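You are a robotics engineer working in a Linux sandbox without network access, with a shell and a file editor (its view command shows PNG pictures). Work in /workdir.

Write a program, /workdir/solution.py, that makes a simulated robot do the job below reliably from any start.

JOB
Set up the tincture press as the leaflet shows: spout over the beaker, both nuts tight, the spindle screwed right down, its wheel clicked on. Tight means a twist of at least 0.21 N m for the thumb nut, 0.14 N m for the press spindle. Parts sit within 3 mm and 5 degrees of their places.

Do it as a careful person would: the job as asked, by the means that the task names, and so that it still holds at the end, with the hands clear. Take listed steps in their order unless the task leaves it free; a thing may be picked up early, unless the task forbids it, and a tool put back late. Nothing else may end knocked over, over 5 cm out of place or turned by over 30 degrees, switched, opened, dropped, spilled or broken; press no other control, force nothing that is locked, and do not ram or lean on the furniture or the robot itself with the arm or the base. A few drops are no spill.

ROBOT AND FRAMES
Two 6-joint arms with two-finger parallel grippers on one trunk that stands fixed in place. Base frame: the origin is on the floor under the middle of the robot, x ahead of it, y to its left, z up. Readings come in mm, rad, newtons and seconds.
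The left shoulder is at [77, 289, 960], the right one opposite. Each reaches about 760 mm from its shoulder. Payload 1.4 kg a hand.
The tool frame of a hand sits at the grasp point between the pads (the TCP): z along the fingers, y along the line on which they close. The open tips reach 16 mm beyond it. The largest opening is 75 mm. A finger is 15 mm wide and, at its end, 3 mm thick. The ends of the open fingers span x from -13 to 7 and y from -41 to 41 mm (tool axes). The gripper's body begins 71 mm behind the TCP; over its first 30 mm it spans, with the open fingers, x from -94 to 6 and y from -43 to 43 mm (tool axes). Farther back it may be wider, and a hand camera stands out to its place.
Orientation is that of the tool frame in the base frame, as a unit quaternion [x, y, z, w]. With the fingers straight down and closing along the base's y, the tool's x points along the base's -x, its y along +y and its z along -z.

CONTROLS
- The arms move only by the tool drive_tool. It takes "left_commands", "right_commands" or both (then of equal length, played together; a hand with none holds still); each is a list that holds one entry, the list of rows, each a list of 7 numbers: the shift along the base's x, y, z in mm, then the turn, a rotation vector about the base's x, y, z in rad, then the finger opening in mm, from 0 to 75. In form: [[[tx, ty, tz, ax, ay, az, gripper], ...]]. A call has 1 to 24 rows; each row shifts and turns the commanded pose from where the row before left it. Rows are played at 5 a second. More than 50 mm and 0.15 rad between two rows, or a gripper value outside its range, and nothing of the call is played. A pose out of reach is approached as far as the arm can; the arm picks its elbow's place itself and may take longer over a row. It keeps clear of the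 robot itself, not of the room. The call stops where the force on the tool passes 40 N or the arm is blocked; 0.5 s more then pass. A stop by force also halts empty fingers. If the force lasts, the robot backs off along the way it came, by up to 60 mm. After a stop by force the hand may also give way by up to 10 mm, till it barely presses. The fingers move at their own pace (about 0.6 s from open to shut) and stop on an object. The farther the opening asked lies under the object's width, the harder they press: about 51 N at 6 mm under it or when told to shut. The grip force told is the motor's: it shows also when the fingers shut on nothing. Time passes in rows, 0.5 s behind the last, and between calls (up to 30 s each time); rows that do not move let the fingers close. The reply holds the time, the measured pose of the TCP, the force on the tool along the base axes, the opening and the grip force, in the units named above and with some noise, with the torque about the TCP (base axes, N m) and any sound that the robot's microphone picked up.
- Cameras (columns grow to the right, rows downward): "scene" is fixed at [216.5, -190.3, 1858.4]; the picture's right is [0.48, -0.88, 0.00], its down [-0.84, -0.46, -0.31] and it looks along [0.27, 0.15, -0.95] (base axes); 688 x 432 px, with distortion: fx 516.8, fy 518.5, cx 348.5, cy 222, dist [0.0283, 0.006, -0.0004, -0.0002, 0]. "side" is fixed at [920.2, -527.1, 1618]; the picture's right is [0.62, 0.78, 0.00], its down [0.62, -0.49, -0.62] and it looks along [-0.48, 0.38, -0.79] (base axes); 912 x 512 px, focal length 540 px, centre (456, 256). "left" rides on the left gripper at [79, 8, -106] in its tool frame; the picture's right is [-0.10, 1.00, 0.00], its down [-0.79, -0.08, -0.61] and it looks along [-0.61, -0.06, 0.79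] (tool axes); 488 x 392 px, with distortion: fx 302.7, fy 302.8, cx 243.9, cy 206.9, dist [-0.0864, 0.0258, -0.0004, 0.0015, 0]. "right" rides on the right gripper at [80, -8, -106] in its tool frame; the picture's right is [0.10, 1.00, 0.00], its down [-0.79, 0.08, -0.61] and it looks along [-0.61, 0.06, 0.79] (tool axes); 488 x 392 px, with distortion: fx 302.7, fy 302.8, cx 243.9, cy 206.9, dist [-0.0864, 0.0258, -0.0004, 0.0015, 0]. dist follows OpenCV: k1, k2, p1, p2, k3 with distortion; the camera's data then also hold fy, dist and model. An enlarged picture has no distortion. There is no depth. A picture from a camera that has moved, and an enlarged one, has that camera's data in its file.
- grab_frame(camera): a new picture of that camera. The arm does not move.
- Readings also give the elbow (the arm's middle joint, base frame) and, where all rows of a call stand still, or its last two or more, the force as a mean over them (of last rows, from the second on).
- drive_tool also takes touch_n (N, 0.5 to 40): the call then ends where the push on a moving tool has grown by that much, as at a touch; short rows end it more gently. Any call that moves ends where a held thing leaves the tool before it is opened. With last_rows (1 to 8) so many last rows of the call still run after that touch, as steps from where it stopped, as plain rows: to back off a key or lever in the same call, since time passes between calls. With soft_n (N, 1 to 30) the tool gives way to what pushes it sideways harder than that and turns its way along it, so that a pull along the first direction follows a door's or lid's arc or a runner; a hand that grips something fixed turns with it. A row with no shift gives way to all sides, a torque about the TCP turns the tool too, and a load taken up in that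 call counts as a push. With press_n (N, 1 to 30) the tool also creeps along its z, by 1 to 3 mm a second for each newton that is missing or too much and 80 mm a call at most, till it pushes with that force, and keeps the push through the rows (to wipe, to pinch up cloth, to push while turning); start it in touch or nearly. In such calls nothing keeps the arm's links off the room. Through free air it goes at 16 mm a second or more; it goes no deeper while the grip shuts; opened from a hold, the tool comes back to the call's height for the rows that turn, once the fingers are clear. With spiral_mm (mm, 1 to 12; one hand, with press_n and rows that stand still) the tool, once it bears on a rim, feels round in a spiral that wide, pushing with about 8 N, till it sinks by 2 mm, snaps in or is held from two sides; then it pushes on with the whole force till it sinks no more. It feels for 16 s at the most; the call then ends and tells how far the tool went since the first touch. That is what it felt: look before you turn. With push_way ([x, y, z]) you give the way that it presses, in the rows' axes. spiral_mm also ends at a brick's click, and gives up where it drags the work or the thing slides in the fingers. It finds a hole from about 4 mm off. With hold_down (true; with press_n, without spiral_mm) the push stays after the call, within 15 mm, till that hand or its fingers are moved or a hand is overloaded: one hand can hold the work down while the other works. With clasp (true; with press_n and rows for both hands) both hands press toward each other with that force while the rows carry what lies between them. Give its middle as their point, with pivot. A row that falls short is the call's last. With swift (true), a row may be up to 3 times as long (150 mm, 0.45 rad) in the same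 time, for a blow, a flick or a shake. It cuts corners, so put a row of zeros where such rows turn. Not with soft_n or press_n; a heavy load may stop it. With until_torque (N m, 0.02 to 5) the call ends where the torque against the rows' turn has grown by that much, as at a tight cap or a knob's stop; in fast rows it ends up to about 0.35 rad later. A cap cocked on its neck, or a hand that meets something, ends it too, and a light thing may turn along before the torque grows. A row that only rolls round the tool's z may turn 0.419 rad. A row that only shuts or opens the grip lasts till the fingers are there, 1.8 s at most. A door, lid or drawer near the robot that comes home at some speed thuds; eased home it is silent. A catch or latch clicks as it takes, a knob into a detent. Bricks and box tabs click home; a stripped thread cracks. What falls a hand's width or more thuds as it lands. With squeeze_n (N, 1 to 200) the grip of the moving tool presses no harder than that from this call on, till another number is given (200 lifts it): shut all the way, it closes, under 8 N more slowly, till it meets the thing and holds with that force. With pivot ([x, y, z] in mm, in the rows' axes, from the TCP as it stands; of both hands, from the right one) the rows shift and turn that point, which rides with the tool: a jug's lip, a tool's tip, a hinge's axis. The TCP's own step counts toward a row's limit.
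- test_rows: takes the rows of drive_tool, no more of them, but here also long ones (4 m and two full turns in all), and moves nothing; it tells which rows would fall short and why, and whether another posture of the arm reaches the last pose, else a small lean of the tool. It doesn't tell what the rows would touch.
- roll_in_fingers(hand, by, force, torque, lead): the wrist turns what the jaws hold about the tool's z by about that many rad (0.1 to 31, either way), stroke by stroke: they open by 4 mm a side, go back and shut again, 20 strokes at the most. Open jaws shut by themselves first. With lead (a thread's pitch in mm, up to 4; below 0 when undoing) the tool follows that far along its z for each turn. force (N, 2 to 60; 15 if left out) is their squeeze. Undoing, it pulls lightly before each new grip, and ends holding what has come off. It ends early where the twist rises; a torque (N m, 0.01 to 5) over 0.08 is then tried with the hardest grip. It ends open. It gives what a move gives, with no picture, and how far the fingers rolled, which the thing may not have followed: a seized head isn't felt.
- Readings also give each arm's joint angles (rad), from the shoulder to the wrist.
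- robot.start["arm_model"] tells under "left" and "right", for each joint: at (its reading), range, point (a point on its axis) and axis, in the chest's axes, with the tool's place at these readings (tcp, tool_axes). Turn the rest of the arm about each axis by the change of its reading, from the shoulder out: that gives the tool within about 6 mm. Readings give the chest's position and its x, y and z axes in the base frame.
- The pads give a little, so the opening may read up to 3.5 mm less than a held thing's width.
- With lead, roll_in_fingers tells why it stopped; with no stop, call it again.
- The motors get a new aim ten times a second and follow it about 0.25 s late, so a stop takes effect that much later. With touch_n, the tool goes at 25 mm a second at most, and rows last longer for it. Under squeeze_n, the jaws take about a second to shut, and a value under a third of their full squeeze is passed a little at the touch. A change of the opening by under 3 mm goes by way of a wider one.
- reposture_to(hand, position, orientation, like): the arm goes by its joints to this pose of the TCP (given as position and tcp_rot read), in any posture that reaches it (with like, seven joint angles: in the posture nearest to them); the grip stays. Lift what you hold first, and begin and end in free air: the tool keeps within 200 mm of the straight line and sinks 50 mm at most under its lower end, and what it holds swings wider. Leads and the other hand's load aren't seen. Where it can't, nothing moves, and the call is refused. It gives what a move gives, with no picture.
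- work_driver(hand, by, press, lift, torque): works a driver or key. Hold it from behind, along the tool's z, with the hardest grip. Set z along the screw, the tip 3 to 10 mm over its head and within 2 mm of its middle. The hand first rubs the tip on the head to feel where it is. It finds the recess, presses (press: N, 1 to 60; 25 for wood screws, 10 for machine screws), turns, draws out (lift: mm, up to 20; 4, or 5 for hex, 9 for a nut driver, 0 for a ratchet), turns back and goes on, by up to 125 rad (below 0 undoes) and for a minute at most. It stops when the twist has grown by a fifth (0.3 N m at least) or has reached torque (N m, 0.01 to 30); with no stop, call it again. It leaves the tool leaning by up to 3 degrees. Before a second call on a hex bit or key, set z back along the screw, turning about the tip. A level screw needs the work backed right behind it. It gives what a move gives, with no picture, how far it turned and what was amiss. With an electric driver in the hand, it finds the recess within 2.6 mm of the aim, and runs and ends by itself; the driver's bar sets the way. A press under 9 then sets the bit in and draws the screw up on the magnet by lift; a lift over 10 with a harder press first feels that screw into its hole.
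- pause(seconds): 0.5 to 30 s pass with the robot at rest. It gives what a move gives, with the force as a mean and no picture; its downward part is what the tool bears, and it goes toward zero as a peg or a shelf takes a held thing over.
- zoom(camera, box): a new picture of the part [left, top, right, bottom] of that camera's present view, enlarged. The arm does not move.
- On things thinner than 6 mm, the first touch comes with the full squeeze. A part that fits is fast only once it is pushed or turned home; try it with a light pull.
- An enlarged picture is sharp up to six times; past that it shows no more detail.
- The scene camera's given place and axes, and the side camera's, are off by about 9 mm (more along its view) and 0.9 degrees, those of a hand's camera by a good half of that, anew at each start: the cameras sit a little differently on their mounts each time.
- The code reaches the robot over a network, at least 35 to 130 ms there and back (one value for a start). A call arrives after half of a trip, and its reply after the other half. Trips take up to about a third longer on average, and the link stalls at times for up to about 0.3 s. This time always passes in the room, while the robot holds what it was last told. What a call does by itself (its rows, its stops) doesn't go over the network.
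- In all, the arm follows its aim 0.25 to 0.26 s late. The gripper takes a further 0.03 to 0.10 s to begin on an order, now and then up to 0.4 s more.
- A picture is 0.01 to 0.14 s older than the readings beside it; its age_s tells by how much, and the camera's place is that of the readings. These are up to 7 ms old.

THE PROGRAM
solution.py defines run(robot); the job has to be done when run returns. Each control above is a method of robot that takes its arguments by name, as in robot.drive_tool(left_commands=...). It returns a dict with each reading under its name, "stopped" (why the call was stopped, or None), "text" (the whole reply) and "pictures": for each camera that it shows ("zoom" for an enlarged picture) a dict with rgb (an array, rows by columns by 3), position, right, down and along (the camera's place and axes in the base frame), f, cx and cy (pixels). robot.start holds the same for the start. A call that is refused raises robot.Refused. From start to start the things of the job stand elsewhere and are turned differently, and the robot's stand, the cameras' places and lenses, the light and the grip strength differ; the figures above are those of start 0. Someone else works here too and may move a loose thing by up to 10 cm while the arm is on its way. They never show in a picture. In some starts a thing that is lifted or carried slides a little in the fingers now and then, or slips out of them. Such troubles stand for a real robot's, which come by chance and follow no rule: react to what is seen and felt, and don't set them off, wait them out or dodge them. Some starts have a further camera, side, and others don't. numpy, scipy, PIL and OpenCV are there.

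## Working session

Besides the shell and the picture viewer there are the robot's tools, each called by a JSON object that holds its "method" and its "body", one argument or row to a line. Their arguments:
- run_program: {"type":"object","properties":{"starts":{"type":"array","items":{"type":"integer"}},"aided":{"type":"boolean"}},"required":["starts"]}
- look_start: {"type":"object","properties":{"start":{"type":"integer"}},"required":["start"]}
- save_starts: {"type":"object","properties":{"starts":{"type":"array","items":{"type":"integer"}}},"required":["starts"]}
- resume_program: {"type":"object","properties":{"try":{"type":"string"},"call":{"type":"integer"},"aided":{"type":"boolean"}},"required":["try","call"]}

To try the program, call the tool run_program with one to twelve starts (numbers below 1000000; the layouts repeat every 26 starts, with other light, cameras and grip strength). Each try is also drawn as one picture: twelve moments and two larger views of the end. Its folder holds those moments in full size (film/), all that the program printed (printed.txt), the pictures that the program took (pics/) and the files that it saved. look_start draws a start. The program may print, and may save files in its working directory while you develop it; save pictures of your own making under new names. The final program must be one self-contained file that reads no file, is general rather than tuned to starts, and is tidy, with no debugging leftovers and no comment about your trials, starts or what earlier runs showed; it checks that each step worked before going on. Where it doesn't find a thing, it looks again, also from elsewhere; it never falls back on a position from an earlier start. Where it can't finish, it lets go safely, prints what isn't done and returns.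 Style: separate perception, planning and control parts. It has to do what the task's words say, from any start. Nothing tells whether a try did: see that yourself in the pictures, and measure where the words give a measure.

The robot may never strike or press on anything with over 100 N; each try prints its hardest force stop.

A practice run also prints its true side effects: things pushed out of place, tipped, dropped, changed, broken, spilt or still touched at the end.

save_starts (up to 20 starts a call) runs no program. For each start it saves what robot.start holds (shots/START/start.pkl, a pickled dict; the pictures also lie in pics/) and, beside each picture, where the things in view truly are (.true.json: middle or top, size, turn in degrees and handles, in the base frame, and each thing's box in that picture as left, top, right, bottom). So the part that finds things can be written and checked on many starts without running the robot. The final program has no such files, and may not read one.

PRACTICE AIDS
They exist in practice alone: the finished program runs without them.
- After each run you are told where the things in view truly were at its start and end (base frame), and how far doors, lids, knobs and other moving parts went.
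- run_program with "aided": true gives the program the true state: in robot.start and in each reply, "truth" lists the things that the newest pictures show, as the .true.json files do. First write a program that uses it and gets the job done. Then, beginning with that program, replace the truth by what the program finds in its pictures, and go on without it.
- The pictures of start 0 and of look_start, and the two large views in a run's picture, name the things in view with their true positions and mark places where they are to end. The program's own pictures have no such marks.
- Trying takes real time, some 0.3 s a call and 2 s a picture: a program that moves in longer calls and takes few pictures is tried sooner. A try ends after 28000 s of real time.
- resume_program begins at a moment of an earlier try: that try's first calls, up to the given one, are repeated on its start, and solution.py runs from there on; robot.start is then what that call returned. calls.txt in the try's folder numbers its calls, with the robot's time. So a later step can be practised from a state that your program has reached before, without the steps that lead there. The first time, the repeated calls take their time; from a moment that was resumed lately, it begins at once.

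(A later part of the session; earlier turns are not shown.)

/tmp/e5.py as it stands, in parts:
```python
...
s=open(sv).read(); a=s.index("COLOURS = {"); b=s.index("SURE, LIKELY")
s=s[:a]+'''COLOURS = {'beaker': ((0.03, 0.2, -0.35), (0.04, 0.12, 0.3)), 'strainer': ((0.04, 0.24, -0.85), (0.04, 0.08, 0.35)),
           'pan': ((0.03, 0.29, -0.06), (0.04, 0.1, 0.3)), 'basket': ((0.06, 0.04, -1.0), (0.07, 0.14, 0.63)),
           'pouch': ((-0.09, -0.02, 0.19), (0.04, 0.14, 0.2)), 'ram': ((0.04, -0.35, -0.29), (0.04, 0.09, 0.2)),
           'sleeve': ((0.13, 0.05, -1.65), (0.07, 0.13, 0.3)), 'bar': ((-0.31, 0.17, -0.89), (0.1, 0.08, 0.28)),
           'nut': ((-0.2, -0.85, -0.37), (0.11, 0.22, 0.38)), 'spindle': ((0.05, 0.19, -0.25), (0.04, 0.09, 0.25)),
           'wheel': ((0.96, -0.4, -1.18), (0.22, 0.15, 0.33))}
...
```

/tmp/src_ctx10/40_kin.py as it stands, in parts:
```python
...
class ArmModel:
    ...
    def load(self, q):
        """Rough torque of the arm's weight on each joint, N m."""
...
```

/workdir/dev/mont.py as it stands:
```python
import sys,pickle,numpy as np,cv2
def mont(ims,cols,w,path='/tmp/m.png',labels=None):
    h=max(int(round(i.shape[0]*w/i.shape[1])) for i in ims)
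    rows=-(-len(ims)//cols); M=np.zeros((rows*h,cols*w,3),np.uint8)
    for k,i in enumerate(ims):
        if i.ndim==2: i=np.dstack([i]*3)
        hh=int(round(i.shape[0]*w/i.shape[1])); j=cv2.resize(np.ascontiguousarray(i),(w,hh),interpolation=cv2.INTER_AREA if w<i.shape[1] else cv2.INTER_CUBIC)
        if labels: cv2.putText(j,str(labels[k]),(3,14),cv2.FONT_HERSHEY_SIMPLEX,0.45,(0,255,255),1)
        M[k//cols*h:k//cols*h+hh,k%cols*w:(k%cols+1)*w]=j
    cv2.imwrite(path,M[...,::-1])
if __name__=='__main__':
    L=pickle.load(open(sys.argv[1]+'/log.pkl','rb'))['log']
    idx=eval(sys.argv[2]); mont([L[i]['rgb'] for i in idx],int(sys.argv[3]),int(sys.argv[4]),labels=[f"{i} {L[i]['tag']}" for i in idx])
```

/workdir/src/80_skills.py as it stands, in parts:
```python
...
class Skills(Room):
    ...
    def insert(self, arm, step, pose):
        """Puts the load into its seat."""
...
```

```bash
cd /workdir; cat src/80_skills.py
```

```text
# ======================================================================================
# Control: the skills
# ======================================================================================

SQUEEZE = {'beaker': 25, 'strainer': 18, 'pan': 45, 'basket': 25, 'pouch': 20, 'ram': 30, 'sleeve': 30, 'bar': 50,
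           'nut': 45, 'spindle': 45, 'wheel': 60}
SHARP_EDGED = 'beaker', 'basket', 'ram', 'sleeve', 'bar'
RUNNING_SQUEEZE, FULL_SQUEEZE, WRIST_FRICTION = 12, 200, 0.09


def sits(step, off, held=False):
    """Whether a part with this turn and shift from its seat is in it; one that is still held is judged harder."""
    tilt, yaw = norm(off[:2]), 0.0 if SHAPES[step.kind].symmetric else abs(off[2])
    play = 6.0 if step.kind == 'pouch' else 4.5 if step.kind == 'strainer' and held else 3.2
    play = 2.6 if step.kind in ('strainer', 'basket') and not held else play
    rise = 3.0 if step.torque else np.clip(0.4 * step.entry, 2.0 if held else 2.8, 5.0)
    slant = 0.16 if step.kind == 'pouch' else 0.07 if held else 0.085
    return tilt < slant and yaw < 0.055 and norm(off[3:5]) < play and off[5] < rise


class Skills(Room):
    """Taking, putting, screwing and dragging, each guided by the hand's camera."""

    # ---- taking

    def inspect(self, arm, part):
        """Measures a loose part from close by; one that is not there is forgotten."""
        picture = arm.picture(part.middle, part.shape.radius + 30)
        if self.perched(part):
            thing = locate_placed(picture, part, self.press)[1]
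        else:
            thing = locate(picture, part, self.others(part), 24)[1]
        score = conviction(picture, thing, neighbours(part, self.others(part)))
        D.p('inspect', part.kind, score, 'shift', thing.middle - part.middle, 'at', thing.middle, 'lean', np.degrees(lean(thing.pose)), D.true(thing), D.pic(part.kind, picture, [thing], self.others(part))) #DBG
        if score < (0.33 if part.kind in SHARP_EDGED else 0.19):
            self.forget(part)
            raise Setback(f'the {part.kind} is not where it was')
        part.pose = thing.pose

    def take(self, side, part, pick):
        arm, things, perched = self.use(side), self.obstacles(part), self.perched(part)
        D.p('take', part.kind, side, 'cost', pick.cost, 'tilt', np.degrees(np.arctan2(pick.grip.tools[0, 2, 0], -pick.grip.tools[0, 2, 2])), 'open', pick.opening, 'back', pick.back) #DBG
        for _ in range(3):
            self.travel(arm, arm.model.joints(shift(*pick.back) @ part.pose @ pick.tool), pick.opening)
            self.inspect(arm, part)
            pick = best_pick(arm.model, part, pick.grip, things, arm.tool)
            if pick is None:
                raise Setback(f'the {part.kind} cannot be taken as planned')
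            tool = part.pose @ pick.tool
            if norm(arm.error(shift(*pick.back) @ tool, (0, 0, 0)) * [100, 100, 100, 1, 1, 1]) < 25:
                break
        arm.opening = pick.opening
        arm.follow(arm.model.joints(np.array([shift(*pick.back * share) @ tool for share in (0.9, 0.6, 0.3, 0)])), 14.0)
        pose, score = locate_held(self.close_up(arm, part), part, arm.tool, self.press[1:])
        D.p('between', score, as_vector(inverse(part.pose) @ pose) * MM) #DBG
        if score < 0.2:
            raise Setback(f'the {part.kind} is not between the fingers')
        part.pose = pose
        arm.settle(pose @ pick.tool, (0, 0, 10), np.array([20, 20, 20, 0.8, 0.8, 0.8]), 1.0)
        held = inverse(arm.tool) @ pose
        arm.set_fingers(0, squeeze_n=SQUEEZE[part.kind])
        D.p('width', arm.width, pick.grip.width) #DBG
        if abs(arm.width + 1 - pick.grip.width) > 5:
            arm.set_fingers(pick.opening)
            arm.back_off()
            if not perched:
                self.forget(part)
            raise Setback(f'the fingers missed the {part.kind}')
        self.things.remove(part)
        arm.load, arm.grip = Thing(part.kind, shift(y=-place(held @ pick.tool)[1]) @ held), pick.grip
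        if perched and self.holds_fast(arm):
            self.placed = self.let_go(arm, arm.held.pose)
            raise Setback(f'the {part.kind} is stuck on the press')
        arm.move(shift(*pick.back * 0.7) @ arm.tool)
        self.check_load(arm, self.close_up(arm, arm.held), loose=pick.grip.cost > 6)
        return arm

    @staticmethod
    def close_up(arm, part):
        return arm.picture(part.middle, max(part.shape.radius + 12, 42))

    def check_load(self, arm, picture, loose=False):
        """Measures how the held part lies in the fingers."""
        pose, score = locate_held(picture, arm.held, arm.tool, self.press[1:], loose)
        if score < 0.3 and not loose:
            return self.check_load(arm, picture, loose=True)
        D.p('load', score, as_vector(shift(z=-8) @ inverse(arm.tool) @ pose @ inverse(arm.load.pose) @ shift(z=8)) * MM, 'w', arm.width, D.pic('load', picture, [Thing(arm.load.kind, pose)], self.press[1:])) #DBG
        if arm.width < arm.grip.width - 8 or (score < 0.2 and arm.grip.width < 8):
            kind, arm.load = arm.load.kind, None
            raise Setback(f'the {kind} is no longer held')
        arm.load.pose = inverse(arm.tool) @ pose

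    # ---- putting

    def let_go(self, arm, pose):
        """Opens the fingers as far as they have room; returns the part, which now has this pose."""
        part, arm.load = Thing(arm.load.kind, pose), None
        self.things.append(part)
        arm.relax()
        arm.set_fingers(arm.grip.width + RELEASE_SPARE)
        if arm.width < arm.opening - 4:
            D.p('HEMMED', arm.width, arm.opening) #DBG
            arm.set_fingers(arm.width - 1)
        return part

    def set_down(self, arm, pose):
        """Puts the load on the table."""
        kind, hold = arm.load.kind, inverse(arm.load.pose)
        cost, pose = best_put(arm.model, kind, hold, arm.grip.width, pose, 18, self.obstacles(), False)
        if cost == np.inf:
            raise Setback(f'the {kind} cannot be put down as it is held')
        self.come_down_to(arm, shift(z=18) @ pose @ hold)
        self.check_load(arm, self.close_up(arm, arm.held))
        arm.move(shift(z=-3) @ pose @ inverse(arm.load.pose), 6.0)
        D.p('down', arm.held.middle, as_vector(inverse(pose) @ arm.held.pose) * MM) #DBG
        if norm(place(arm.held.pose) - place(pose)) > 10:
            arm.back_off()
            raise Setback(f'the {kind} does not get down to the table')
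        self.let_go(arm, rest(arm.held, self.things, tipping=False))
        arm.back_off()

    def transfer(self, part, way):
        D.p('transfer', part.kind, 'to', place(way.end), 'lean', np.degrees(lean(way.end))) #DBG
        part.pose = way.start
        self.set_down(self.take(way.side, part, way.pick), way.end)

    def clear_away(self, part, allowed):
        """Moves a part to one of the allowed spots."""
        takers = cheapest_first((grip.cost + tilt_cost(grip.tools[0]), side, grip)
                                for side in self.arms for grip in grips(part.kind))
        way = (plan_regrasp(self.models, part, takers, self.obstacles(part), allowed)
               or not upright(part) and plan_righting(self.models, part, self.obstacles(part)))
        if not way:
            raise Setback(f'the {part.kind} cannot be moved out of the way')
        self.transfer(part, way)

    # ---- fitting

    def sight_press(self, arm, pictures, pose, hiders):
        """Where a pose on the press lies for this arm, going by its pictures (the last one a wide one)."""
        found = []
        for reach in (12, 5, 0, 25):
            move = slide_search(pictures[-1], self.press, reach, hiders, level=False)[0]
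            more, score = fit(pictures, moved(self.press, move), pose, [0.008] * 3 + [2.5] * 3, hiders)
            found.append((score, more @ move))
            if score > 0.5:
                break
        score, move = best_of(found)
        D.p('press', score, len(found), 'drift', as_vector(inverse(pose) @ move @ pose) * MM, [D.pic('press', p, moved(self.press, move) + hiders) for p in pictures]) #DBG
        if score < 0.28:
            raise Setback('the press is not as expected')
        return move @ pose

    def sight_seat(self, arm, pose, loose=False):
        """Measures the load and the press in the same pictures; returns the pose on the press as this arm has it."""
        close = arm.picture(arm.held.middle - 8 * UP, max(arm.load.shape.radius + 20, 45))
        self.check_load(arm, close, loose)
        return self.sight_press(arm, [close, arm.picture(arm.held.middle, 500)], pose, [arm.held])

    def sight_placed(self, arm, pose):
        """Measures the placed part; returns its turn and shift from a pose, and that pose as this arm has it."""
        part = self.placed
        close = arm.picture(part.middle, max(part.shape.radius + 20, 45))
        seat = self.sight_press(arm, [close, arm.picture(part.middle, 500)], pose, [part])
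        drift = seat @ inverse(pose)
        score, thing = locate_placed(close, Thing(part.kind, drift @ part.pose), moved(self.press, drift))
        D.p('placed', score, as_vector(inverse(seat) @ thing.pose) * MM, D.true(thing), D.pic('placed', close, [thing], moved(self.press, drift))) #DBG
        if score < 0.25:
            self.things.remove(part)
            self.placed = None
            raise Setback(f'the {part.kind} is not on the press')
        part.pose = inverse(drift) @ thing.pose
        return as_vector(inverse(seat) @ thing.pose), seat

    @staticmethod
    def offset(arm, seat):
        """Turn and shift of the load from its seat."""
        return as_vector(inverse(seat) @ arm.held.pose)

    def enter(self, arm, step, seat, aside):
        """Lines the load up just over where it engages, aside mm off along the view; lowers it if that worked."""
        foot, view = place(arm.load.pose), (arm.tool @ arm.model.mount)[:3, 2] * [1, 1, 0]
        goal = shift(*(step.entry * UP + aside * view / (norm(view) + 0.05))) @ seat @ inverse(arm.load.pose)
        q = arm.model.joints(goal)
        high = abs(place(goal, foot)[2] - SHOULDER_HEIGHT) < 110
        hover = arm.model.tool(q - arm.shoulder_step(q, foot, 4)) if high else shift(z=4) @ goal
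        arm.move(hover, 6.0)
        arm.settle(hover, foot, np.array([25, 25, 80 if step.kind in ('bar', 'pan') else 5, 1, 1, 0.4]), 0.65)
        D.p('hover', self.offset(arm, seat) * MM) #DBG
        if norm(arm.error(hover, foot) * [40, 40, 15, 1, 1, 0.6]) > 4.5:
            return False
        if high:
            arm.sink(foot, self.offset(arm, seat)[5] - step.entry + 6)
        else:
            arm.move(shift(z=-6) @ goal, 6.0)
        D.p('entered', self.offset(arm, seat) * MM) #DBG
        return True

    def lower(self, arm, seat, height, wiggles):
        """Brings the load down to a height over its seat, wiggling it where it catches; tells whether it got there."""
        for attempt in range(wiggles + 1):
            arm.move(shift(z=height or -3) @ seat @ inverse(arm.load.pose), 7.0)
            reached = self.offset(arm, seat)[5]
            D.p('lowered', self.offset(arm, seat) * MM, arm.force) #DBG
            if reached < height + 2.2:
                return True
            if attempt < wiggles:
                goal = shift(z=max(reached - 7, height - 4)) @ seat @ inverse(arm.load.pose)
                arm.wiggle(goal, place(seat), 2.0 + attempt, 0.015 * (not arm.load.shape.symmetric))
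                D.p('wiggled', self.offset(arm, seat) * MM) #DBG
        return False

    def tries_to_enter(self, arm, step, pose):
        """Brings the load to the mouth of its seat again and again; each time gives the seat as this arm has it."""
        for attempt, aside in enumerate((0, 0, 0.9, -0.9, 1.8, -1.8)):
            seat = self.sight_seat(arm, pose, loose=attempt > 0)
            if self.enter(arm, step, seat, aside):
                yield seat
            arm.move(shift(z=step.entry + HOVER - self.offset(arm, seat)[5]) @ arm.tool, 8.0)
        raise Setback(f'the {step.kind} does not go in')

    def insert(self, arm, step, pose):
        """Puts the load into its seat."""
        for attempt, seat in enumerate(self.tries_to_enter(arm, step, pose)):
            if step.kind in ('sleeve', 'bar') and self.offset(arm, seat)[5] > step.entry - 2.5:
                self.feel_in(arm, seat)
            if (self.offset(arm, seat)[5] < step.entry - 2
                    or attempt and self.lower(arm, seat, max(step.entry - 7, 0), 1)):
                self.lower(arm, seat, step.release, 3)
            seat = self.sight_seat(arm, pose, loose=True)
            D.p('inserted', self.offset(arm, seat) * MM) #DBG
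            if sits(step, self.offset(arm, shift(z=step.release) @ seat), held=True):
                return self.centre(arm, step, pose, seat)

    def centre(self, arm, step, pose, seat):
        """Eases a load that has play in its seat to the middle of that, just off its floor."""
        twist = 0 if arm.load.shape.symmetric else 35
        for attempt in range(3 * (step.kind not in ('sleeve', 'bar'))):
            if norm(self.offset(arm, seat) * [0, 0, twist, 1, 1, 0]) < 0.9 + 0.3 * attempt:
                return
            goal = shift(z=step.release + 1.2) @ seat @ inverse(arm.load.pose)
            arm.settle(goal, place(arm.load.pose), np.array([20, 20, 3 + twist, 1, 1, 0.6]), 0.55)
            seat = self.sight_seat(arm, pose)
            D.p('centred', self.offset(arm, seat) * MM) #DBG

    def feel_in(self, arm, seat):
        """Feels round for the mouth of the seat, if the load is near enough to find it."""
        if norm(self.offset(arm, seat)[3:5]) < 4:
            arm.press(6, spiral_mm=4)
            D.p('felt', self.offset(arm, seat) * MM, D.true(arm.held)) #DBG

    @staticmethod
    def holds_fast(arm):
        """Whether the load stays where it is under a light pull."""
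        start, way = arm.tool, arm.line(shift(z=10) @ arm.tool)
        if place(arm.model.tool(way[-1]))[2] < place(start)[2] + 7:
            return False
        with suppress(Blocked):
            arm.follow(way, 6.0)
        rise = place(arm.tool)[2] - place(start)[2]
        D.p('pull', rise, arm.force) #DBG
        if rise < 5:
            arm.move(start, 6.0)
        return rise < 5

    # ---- screwing

    @staticmethod
    def turn(arm, start, hold, angle, lead, torque):
        """Turns a part clockwise from a pose, sinking by lead for each rad; tells whether it stayed under a torque."""
        angles = np.linspace(0, angle, 1 + int(np.ceil(angle / 0.143)))[1:]
        tools = start @ shift(z=-lead * angles) @ spin('z', -angles) @ hold
        free = arm.run(arm.model.joints(tools), until_torque=torque)
        D.p('stroke', free, as_vector(inverse(tools[-1]) @ arm.tool) * MM, arm.force, 'Mz %.2f' % arm.moment[2], 'lag6 %.1f' % ((arm.aim - arm.read)[5] * 1e3), arm.width) #DBG
        return free

    def start_thread(self, arm, step, pose, stroke):
        """Sets the load on its thread and gives it a first turn; returns its height over its seat."""
        for seat in self.tries_to_enter(arm, step, pose):
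            if norm(self.offset(arm, seat)[3:5]) > 1.2:
                self.feel_in(arm, seat)
            off = self.offset(arm, self.sight_seat(arm, pose, loose=True))
            D.p('on thread', off * MM) #DBG
            if sits(step, off - [0, 0, 0, 0, 0, step.entry - 2], held=True):
                hold = inverse(arm.load.pose)
                with suppress(Blocked):
                    self.turn(arm, shift(z=off[5] - 3) @ seat, hold, stroke, step.pitch / (2 * np.pi), 0.25)
                if self.holds_fast(arm):
                    return off[5] - step.pitch * stroke / (2 * np.pi)
                arm.move(shift(z=8) @ arm.tool)
                self.travel(arm, arm.model.joints(shift(z=step.entry + HOVER) @ pose @ hold))

    @staticmethod
    def tighten(arm, axis, torque):
        """Turns on in small steps till the twist is well over a torque; returns the twist that was reached."""
        start, twists = arm.tool, [0.0]
        for angle in np.arange(1, 25) * 0.025:
            arm.run(arm.model.joints(np.array([turned_about(axis, -angle * UP) @ start] * 3)))
            twists.append(arm.moment[2] - WRIST_FRICTION)
            if min(twists[-2:]) > 1.4 * torque or twists[-1] > 2.3 * torque:
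                break
        D.p('tighten', np.array(twists[1:]) * 100, 'turned %.0f' % (-as_vector(arm.tool @ inverse(start))[2] * 1e3), arm.force, 'lag6 %.1f' % ((arm.aim - arm.read)[5] * 1e3)) #DBG
        arm.relax()
        return np.mean(twists[-2:])

    def screw_down(self, arm, step, grip, pose, stroke):
        """Runs the placed part down in strokes with a light grip till it is snug, then tightens it with a hard one."""
        part, hold, lead = self.placed, grip.tools[0], step.pitch / (2 * np.pi)
        off, seat = self.sight_placed(arm, pose)
        height, snug, twist = off[5], False, 0.0
        arm.move(shift(z=height) @ seat @ hold, 12.0)
        for _ in range(int(1.3 * step.entry / (lead * stroke)) + 8):
            guess = Thing(part.kind, shift(z=height) @ seat)
            picture = self.close_up(arm, guess)
            score, thing = locate_placed(picture, guess, self.press[1:], 5)
            off = as_vector(inverse(seat) @ thing.pose)
            D.p('  seen', score, off * MM, 'height', height, D.true(thing), D.pic('screw', picture, [thing], self.press[1:])) #DBG
            if score < 0.2:
                raise Setback(f'the {part.kind} is not on its thread')
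            seat, height = seat @ shift(*off[3:5] / 3), (height + off[5]) / 2
            part.pose = shift(z=height) @ pose
            arm.settle(shift(z=height) @ seat @ hold, (0, 0, 10), np.array([15, 15, 2, 0.7, 0.7, 0.7]), 1.2, 2)
            arm.set_fingers(0, squeeze_n=FULL_SQUEEZE if snug else RUNNING_SQUEEZE)
            if abs(arm.width + 1 - grip.width) > 5:
                raise Setback(f'the fingers missed the {part.kind}')
            if snug:
                twist = self.tighten(arm, place(seat), step.torque)
                snug = twist > step.torque / 2
            else:
                snug = not self.turn(arm, shift(z=height - 0.5) @ seat, hold, stroke, lead, 0.15)
            arm.set_fingers(grip.width + 16)
            if twist > 1.4 * step.torque:
                return
            turned = (0.5 - heading(inverse(seat) @ arm.tool @ inverse(hold))) % (2 * np.pi) - 0.5
            height -= lead * turned
            back = np.linspace(turned, 0, 1 + int(np.ceil(abs(turned) / 0.4)))
            arm.run(arm.model.joints(shift(z=height) @ seat @ spin('z', -np.r_[back, 0]) @ hold), swift=True)
        raise Setback(f'the {part.kind} does not get tight')

    def click_on(self, arm, step, pose):
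        """Pushes the wheel onto the spindle till it is heard to snap in, or holds under a pull."""
        arm.sounds.clear()
        for seat in self.tries_to_enter(arm, step, pose):
            if self.offset(arm, seat)[5] > step.entry - 3.5:
                self.feel_in(arm, seat)
            else:
                self.lower(arm, seat, 0, 0)
            for force in (10, 18):
                if self.offset(arm, seat)[5] < step.entry - 4 and not arm.heard('snap'):
                    arm.press(force)
            D.p('wheel', arm.sounds, self.offset(arm, seat) * MM, D.true(arm.held)) #DBG
            if arm.heard('snap') or (self.offset(arm, seat)[5] < 3 and self.holds_fast(arm)):
                return

    # ---- dragging

    def drag(self, pull):
        """Takes the base by a post and pulls it over the table."""
        arm = self.use(pull.side)
        D.p('drag', pull.side, pull.way, 'from', place(self.base.pose), np.degrees(heading(self.base.pose)), 'to', place(pull.end), np.degrees(heading(pull.end))) #DBG
        self.travel(arm, arm.model.joints(shift(*pull.back) @ pull.tool), POST_OPENING)
        tool = self.sight_press(arm, [arm.picture(place(pull.tool), 500)], pull.tool, [])
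        arm.move(tool, 12.0)
        arm.set_fingers(0, squeeze_n=40)
        D.p('post width', arm.width) #DBG
        try:
            if abs(arm.width - 17) > 5:
                raise Setback('the fingers missed the post')
            goal, lead = shift(*pull.way) @ tool, 20 * pull.way / norm(pull.way) + 7 * UP
            for _ in range(4):
                arm.move(shift(*lead) @ goal, 8.0)
                D.p('dragged', place(arm.tool) - place(goal), arm.force, lead) #DBG
                short = (place(goal) - place(arm.tool)) * [1, 1, 0]
                if short @ pull.way < 12 * norm(pull.way):
                    break
                lead += short * min(0.8, 30 / norm(short)) + np.clip(arm.force[2] + 6, -4, 8) * UP
        except Blocked:
            pass
        finally:
            arm.relax()
            self.shift_press(trail(self.base.pose, pull.post, (place(arm.tool) - place(tool)) * [1, 1, 0])[-1]
                             @ inverse(self.base.pose))
            arm.set_fingers(POST_OPENING)
            with suppress(Setback):
                arm.move(shift(*pull.back) @ arm.tool)
```

```bash
cd /workdir; cat src/90_job.py; sed -n 350,380p src/10_geom.py
```

```text
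# ======================================================================================
# Control: the job
# ======================================================================================

class Job(Skills):
    """Goes through the leaflet's steps; after a setback it puts things in order, looks round and tries again."""

    def __init__(self, robot):
        super().__init__(robot)
        self.done, self.last_choice, self.failures, self.failed_pulls = [], None, Counter(), []
        self.seat_in_doubt = False

    def work(self):
        self.survey()
        self.calibrate_arms()
        if self.missing():
            self.search()
        D.save(self, 'surveyed') #DBG
        with suppress(Setback):
            self.persist(None, self.bring_base_near)
        D.save(self, 'base') #DBG
        for step in STEPS:
            self.persist(step, partial(self.do, step))
            self.done.append(step)
            self.seat_in_doubt = False
            D.step_done(self, step) #DBG

    def persist(self, step, action):
        for attempts_left in range(7, -1, -1):
            try:
                return action()
            except Setback as setback:
                D.p('SETBACK', setback) #DBG
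                if not attempts_left or (self.vain_searches > 2 and step and step.kind in self.missing()):
                    raise
                self.failures[self.last_choice] += 1
                with suppress(Setback):
                    self.recover(step)

    def recover(self, step):
        """Empties the hands and looks round; a part that was taken and is not found may have fallen into its seat."""
        self.free_hands()
        self.search()
        if step and step.kind in self.missing() and self.placed is None and self.seat_in_doubt:
            self.placed = Thing(step.kind, shift(z=step.entry * bool(step.torque)) @ self.seat(step))
            self.things.append(self.placed)
            self.seat_in_doubt = not any(part.kind == step.kind for part in self.loose)

    def free_hands(self):
        for arm in self.arms.values():
            for attempt in range(4):
                if arm.load:
                    with suppress(Setback):
                        self.put_aside(arm, 3 * attempt)
            if arm.load:
                self.let_go(arm, arm.held.pose)
            if arm.opening < 5:
                arm.set_fingers(arm.width + 16)
            if arm_clearance(arm.model, arm.q, self.obstacles(), arm.opening) < 15:
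                arm.back_off()

    def put_aside(self, arm, skipped):
        """Lifts the load clear of the press and sets it down, skipping so many places; one that holds fast is left."""
        foot = place(inverse(self.base.pose) @ arm.held.pose)
        if (abs(foot[:2]) < (88, 69)).all() and foot[2] < STEPS[-1].seat[2, 3] + 2 * HOVER:
            if self.holds_fast(arm):
                self.placed = self.let_go(arm, arm.held.pose)
                return
            mouth = max(step.seat[2, 3] + step.entry for step in STEPS if step.kind == arm.load.kind)
            if foot[2] < mouth:
                arm.move(shift(z=mouth + HOVER - place(inverse(self.base.pose) @ arm.held.pose)[2]) @ arm.tool, 8.0)
        self.check_load(arm, self.close_up(arm, arm.held), loose=True)
        part, things = arm.held, self.obstacles()
        for angle, (_, spot) in itertools.product(np.radians(RESTS[part.kind]), itertools.islice(
                handy_places(self.models, [arm.side], part, things), skipped, 40)):
            poses = spot @ resting_poses(part.kind, angle, yaws(12)) if angle else [spot]
            for pose in poses:
                if best_put(arm.model, part.kind, inverse(arm.load.pose), arm.grip.width, pose, 20, things)[0] < np.inf:
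                    return self.set_down(arm, pose)

    def bring_base_near(self):
        """Drags the base to where the arms can work on it at ease."""
        for _ in range(12):
            before = awkwardness(self.models, self.base.pose)
            if before < 1.0 + 0.5 * len(self.failed_pulls):
                return
            pull = plan_pull(self.models, self.base, self.obstacles(), self.loose, self.failed_pulls)
            if pull is None:
                return
            for part in pull.blockers:
                self.clear_away(part, partial(clear_of_plate, pull.poses, part.shape.spread + 45))
            if not pull.blockers:
                self.drag(pull)
                self.search(press_moved=True)
                if awkwardness(self.models, self.base.pose) > 0.85 * before:
                    self.failed_pulls.append(pull)

    def seat(self, step):
        return self.base.pose @ step.seat

    def finishers(self, step, things):
        """The grips that can do a step; those that have failed before come later."""
        return cheapest_first((cost + 3 * self.failures[side, grip], side, grip)
                              for cost, side, grip in finishing_grips(self.models, step, self.seat(step), things))

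    def part_for(self, step):
        if not any(part.kind == step.kind for part in self.loose):
            raise Setback(f'the {step.kind} is not in sight')
        return min((part for part in self.loose if part.kind == step.kind),
                   key=lambda part: norm(part.middle - place(self.seat(step))) + 500 * (not upright(part)))

    def fetch(self, step):
        """Takes a part in a grip that can do the step, first setting it down elsewhere or making room if need be."""
        for _ in range(6):
            part = self.part_for(step)
            things = self.obstacles(part)
            finishers = self.finishers(step, things)
            direct = cheapest_pick(self.models, part, finishers, things)
            if direct:
                self.last_choice = direct[1], direct[2].grip
                return self.take(direct[1], part, direct[2])
            way = (plan_regrasp(self.models, part, finishers, things)
                   or not upright(part) and plan_righting(self.models, part, things))
            if way:
                self.transfer(part, way)
            else:
                self.make_room(part.middle if finishers else place(self.seat(step)), part)
        raise Setback(f'there is no way to take the {step.kind}')

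    def make_room(self, point, part):
        """Moves away the loose part nearest to a point where the hand has no room."""
        near = [other for other in self.loose if other is not part and norm((other.middle - point)[:2]) < 150]
        if not near:
            self.forget(part)
            raise Setback(f'the {part.kind} is out of reach')
        self.clear_away(min(near, key=lambda other: norm(other.middle - point)),
                        lambda spots: norm((spots - point)[:, :2], axis=1) > 170)

    def put_on(self, step):
        """Fetches a part and lets it go in its seat, or started on its thread."""
        arm = self.fetch(step)
        hold, self.seat_in_doubt = inverse(arm.load.pose), True
        cost, pose, stroke = put_at(arm.model, step, self.seat(step), hold, arm.grip.width, self.obstacles(), False)
        D.p('bring', cost, stroke) #DBG
        if cost == np.inf:
            raise Setback(f'the {step.kind} cannot be put on as it is held')
        self.come_down_to(arm, shift(z=step.entry + HOVER) @ pose @ hold)
        height = 0.0
        if step.torque:
            height = self.start_thread(arm, step, pose, stroke)
        elif step.kind == 'wheel':
            self.click_on(arm, step, pose)
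        else:
            self.insert(arm, step, pose)
        self.placed = self.let_go(arm, shift(z=height) @ pose)
        arm.back_off()
        return arm, pose

    def return_to(self, step):
        """Brings an open hand over the placed part: (arm, grip, pose of the seated part, stroke's angle)."""
        things = self.obstacles(self.placed)
        finishers = self.finishers(step, things)
        if not finishers:
            raise Setback(f'the {step.kind} cannot be reached on the press')
        _, side, grip = finishers[0]
        arm, self.last_choice = self.use(side), (side, grip)
        _, pose, stroke = put_at(arm.model, step, self.seat(step), grip.tools[0], grip.width, things)
        height = place(self.placed.pose)[2] - place(pose)[2]
        tool = shift(z=max(height + 24, step.entry)) @ pose @ grip.tools[0]
        self.travel(arm, arm.model.joints(tool), grip.width + 16)
        return arm, grip, pose, stroke

    def do(self, step):
        fresh = self.placed is None
        if fresh:
            arm, pose = self.put_on(step)
        if step.torque or not fresh:
            arm, grip, pose, stroke = self.return_to(step)
        if step.torque:
            self.screw_down(arm, step, grip, pose, stroke)
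            arm.back_off()
        if not sits(step, self.sight_placed(arm, pose)[0]):
            if not (fresh or step.torque or step.kind == 'wheel'):
                self.placed = None
            raise Setback(f'the {step.kind} does not sit right')
        self.placed.pose = pose
        self.press.append(self.placed)
        self.placed = None

    def finish(self):
        """Leaves the hands empty and clear, and tells what is not done."""
        with suppress(Setback):
            self.free_hands()
        for arm in self.arms.values():
            with suppress(Setback):
                self.swing(arm)
        undone = [step.name for step in STEPS if step not in self.done]
        print('Not done: ' + ', '.join(undone) if undone else 'The press is set up.')


def run(robot):
    job = Job(robot)
    try:
        job.work()
    except Setback as setback:
        print(f'Giving up: {setback}.')
    finally:
        job.finish()
    best = np.unravel_index(np.where(falling, rises + 2 * tips, np.inf).argmin(), rises.shape)
    return shift(*part.middle + rises[best] * UP) @ turns[best] @ shift(*-part.middle) @ pose


FINGERTIP = 16.0
FINGER_BACK = (-72, -57, -52, -39, -17, 8, 16), (-96, -96, -75, -50, -30, -10, -3)
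FINGER_THICKNESS = (-44, -26, -11, 1, 16), (25, 14, 8, 5, 3)


def finger_balls():
    """Balls (x, y, z, radius) that fill the finger on the +y side of the shut hand."""
    balls, z = [], FINGERTIP - 2
    while z > -72:
        r = max(2.0, np.interp(z, *FINGER_THICKNESS) / 2)
        back = np.interp(z, *FINGER_BACK)
        balls += [(x, r, z, r) for x in np.linspace(back + r, 7 - r, 1 + int((7 - back) / (1.7 * r)))]
        z -= 1.7 * r
    return np.array(balls)


FINGER = finger_balls()
PALM = np.array([(x, y, -81, 11) for x in np.linspace(-85, -3, 6) for y in np.linspace(-34, 34, 5)]
                + [(-44, 0, z, 31) for z in (-105, -130)] + [(x, 0, -122, 12) for x in range(-10, 70, 15)]
                + [(85, 0, -120, 26), (-44, 0, -185, 56)], float)


def hand_balls(opening):
    finger = FINGER + [0, opening / 2, 0, 0]
    return np.vstack([finger, finger * [1, -1, 1, 1], PALM])
```

```bash
cd /workdir; export OMP_NUM_THREADS=1; grep -n "SETBACK\|inspect\|^.\{0,12\}take\|transfer\|found \(nut\|beaker\|pouch\)" runs/034_start18/log.txt | cut -c1-220 | head -60; cat > /tmp/pd.py <<'E'
import sys,re; sys.path.insert(0,'/workdir/dev')
from ld import *
stops,oks=pickle.load(open('/tmp/stops.pkl','rb'))
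for y,z,tilt,yaw,op,q,sh,rad,x,qa,qb in sorted(stops,key=lambda s:(s[3],s[2],s[1])):
    if abs(abs(yaw)-1.57)<.01 and tilt==0: print(y,round(z),op,round(x),end=' | ')
E
python3 /tmp/pd.py
```

```text
4:[21 t12 r245] found beaker 0.80 [208.8 138.9 760.6] 0.89 True
7:[21 t12 r245] found nut 0.66 [245.9 -45.3 748. ] 0.10 True
14:[21 t12 r320] found nut 0.30 [ 197.4 -224.9  752.4] 33.55 True
15:[21 t12 r320] found nut 0.27 [ 192.7 -225.4  748.1] 0.26 True
51:[78 t146 r556] found nut 0.30 [ 199.8 -227.   753.6] 24.21 True
55:[89 t197 r617] found pouch 0.62 [194.9 335.9 762.1] 0.04 True
86:[134 t328 r815] inspect beaker 0.11 shift [ 0.9 -1.4  0.2] at [220.4 135.  760.8] lean 0.22  #25
88:[134 t328 r815] SETBACK the beaker is not where it was
101:[147 t334 r855] found beaker 0.81 [219.4 136.5 760.6] 0.91 True
104:[149 t358 r876] inspect beaker 0.12 shift [ 1.2 -1.   0.6] at [220.6 135.5 761.2] lean 0.18  #28
106:[149 t358 r876] SETBACK the beaker is not where it was
119:[162 t365 r913] found beaker 0.81 [219.4 136.5 760.6] 0.94 False
120:[162 t365 r924] found beaker 0.81 [219.4 136.5 760.6] 0.94 False
121:[162 t365 r924] found beaker 0.65 [219.3 136.4 760.6] 179.37 False
122:[162 t365 r924] found beaker 0.34 [221.6 135.9 762.3] 90.44 False
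123:[162 t365 r924] found beaker 0.33 [221.6 135.8 762.3] 89.94 False
125:[168 t365 r957] found beaker 0.84 [218.3 135.7 760.3] 0.88 False
126:[168 t365 r971] found beaker 0.84 [218.3 135.7 760.3] 0.88 False
127:[168 t365 r971] found beaker 0.69 [218.3 135.8 760.4] 179.59 False
128:[168 t365 r971] found beaker 0.42 [219.5 134.8 761.9] 89.12 False
131:[183 t419 r1021] found beaker 0.81 [219.4 136.5 760.6] 0.93 False
132:[183 t419 r1033] found beaker 0.81 [219.4 136.5 760.6] 0.93 False
133:[183 t419 r1033] found beaker 0.65 [219.3 136.4 760.6] 179.42 False
134:[183 t419 r1033] found beaker 0.34 [221.6 136.  762.3] 90.58 False
135:[183 t419 r1033] found beaker 0.33 [221.7 135.8 762.2] 89.71 False
137:[189 t419 r1065] found beaker 0.84 [218.3 135.7 760.3] 0.88 False
138:[189 t419 r1081] found beaker 0.84 [218.3 135.7 760.3] 0.88 False
139:[189 t419 r1081] found beaker 0.69 [218.3 135.8 760.4] 179.59 False
140:[189 t419 r1081] found beaker 0.42 [219.5 134.8 761.9] 89.19 False
141:[189 t419 r1081] found beaker 0.22 [191.  161.2 762.7] 87.48 True
148:[200 t488 r1139] inspect beaker 0.88 shift [-0.  -2.4 -0.1] at [219.7 136.1 760.4] lean 0.06  #35
175:[230 t531 r1231] inspect strainer 0.79 shift [ 1.2  0.9 -0.1] at [221.2 239.1 751.5] lean 0.23  #46
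198:[256 t580 r1344] inspect pan 0.51 shift [2.6 2.6 0.7] at [362.4 454.6 759. ] lean 1.09  #57
229:[286 t620 r1437] inspect basket 0.74 shift [-0.9 -0.3 -0.7] at [326.9 -40.  767.7] lean 0.56  #71
278:[331 t665 r1566] transfer ram to [331.7 458.4 748. ] lean 0.00
280:[333 t673 r1577] inspect ram 0.71 shift [2.1 2.1 1.4] at [244.3 452.3 766.3] lean 0.89  #91
290:[347 t689 r1611] SETBACK the pouch is out of reach
301:[366 t695 r1727] found pouch 0.59 [194.9 335.8 762.2] 0.04 True
302:[366 t695 r1737] found nut 0.24 [ 197.5 -227.2  748. ] 0.56 True
307:[370 t753 r1770] SETBACK the pouch is out of reach
318:[390 t768 r1846] found pouch 0.59 [194.9 335.8 762.2] 0.04 False
319:[390 t768 r1852] found pouch 0.59 [194.9 335.8 762.2] 0.04 False
320:[390 t768 r1852] found pouch 0.41 [196.2 334.2 764.2] 89.15 False
325:[412 t803 r1924] found pouch 0.63 [194.9 335.8 762.2] 0.04 False
326:[412 t803 r1931] found pouch 0.63 [194.9 335.8 762.2] 0.04 False
327:[412 t803 r1931] found pouch 0.45 [196.2 334.2 764.2] 89.10 False
333:[435 t862 r2004] found pouch 0.56 [197.  338.6 762.9] 0.03 False
334:[435 t862 r2006] found pouch 0.56 [197.  338.6 762.9] 0.03 False
346:[489 t965 r2182] found pouch 0.24 [ 580.3 -453.7  764.9] 90.36 True
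350:[492 t979 r2199] SETBACK the pouch is not in sight
361:[512 t989 r2272] found pouch 0.58 [194.9 335.8 762.2] 0.04 True
364:[512 t989 r2274] SETBACK the pouch is out of reach
375:[530 t989 r2344] found pouch 0.59 [194.9 335.8 762.2] 0.04 True
378:[530 t989 r2346] SETBACK the pouch is out of reach
389:[548 t989 r2421] found pouch 0.61 [194.9 335.8 762.2] 0.04 False
390:[548 t989 r2429] found pouch 0.61 [194.9 335.8 762.2] 0.04 False
391:[548 t989 r2429] found pouch 0.43 [196.1 334.3 764.2] 89.45 False
396:[570 t1077 r2511] found pouch 0.62 [194.9 335.8 762.2] 0.04 False
397:[570 t1077 r2520] found pouch 0.62 [194.9 335.8 762.2] 0.04 False
398:[570 t1077 r2520] found pouch 0.44 [196.1 334.3 764.1] 89.03 False
300 751 55.0 227 | 350 753 30.0 229 | 300 756 75.0 229 | 300 770 30.0 227 | 300 774 55.0 229 | 200 775 75.0 229 | 200 777 55.0 229 | 350 786 55.0 227 | 300 798 30.0 227 | 400 761 75.0 227 | 300 768 55.0 227 | 400 771 75.0 227 | 200 772 55.0 227 | 
```

```bash
cd /workdir; export OMP_NUM_THREADS=1; sed -n 83,87p runs/034_start18/log.txt | cut -c1-200;  sed -n 143,149p runs/034_start18/log.txt | cut -c1-200; python3 dev/ld.py 034_start18 "25,28,35" 3 420
```

```text
[129 t308 r790] CHECKPOINT base 129 cpu 221
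[131 t320 r804] take beaker left cost 1.76 tilt -0.00 open 62 back [ 0.  0. 45.]
[132 t322 r807] reset aim True [-0.3 -0.3 -0.1  0.2  0.3 -1.1]
[134 t328 r815] inspect beaker 0.11 shift [ 0.9 -1.4  0.2] at [220.4 135.  760.8] lean 0.22  #25
[134 t328 r815] CHECKPOINT setback 134 cpu 223
[192 t465 r1105] reset aim True [-0.4 -0.   0.   0.   0.3 -0.1]
[194 t469 r1110] closer 0.80 [219.7 138.5 760.5] 1.23  #33
[194 t469 r1110] missing [] #34
[196 t478 r1122] take beaker left cost 5.12 tilt 12.00 open 62 back [ 0.  0. 45.]
[197 t482 r1129] reset aim True [ 1.7 -0.1 -0.2 -0.1  0.2 -0.1]
[200 t488 r1139] inspect beaker 0.88 shift [-0.  -2.4 -0.1] at [219.7 136.1 760.4] lean 0.06  #35
[202 t490 r1144] between 0.88 [-6.5  1.9 -0.5  1.  -1.6 -0.3]
```

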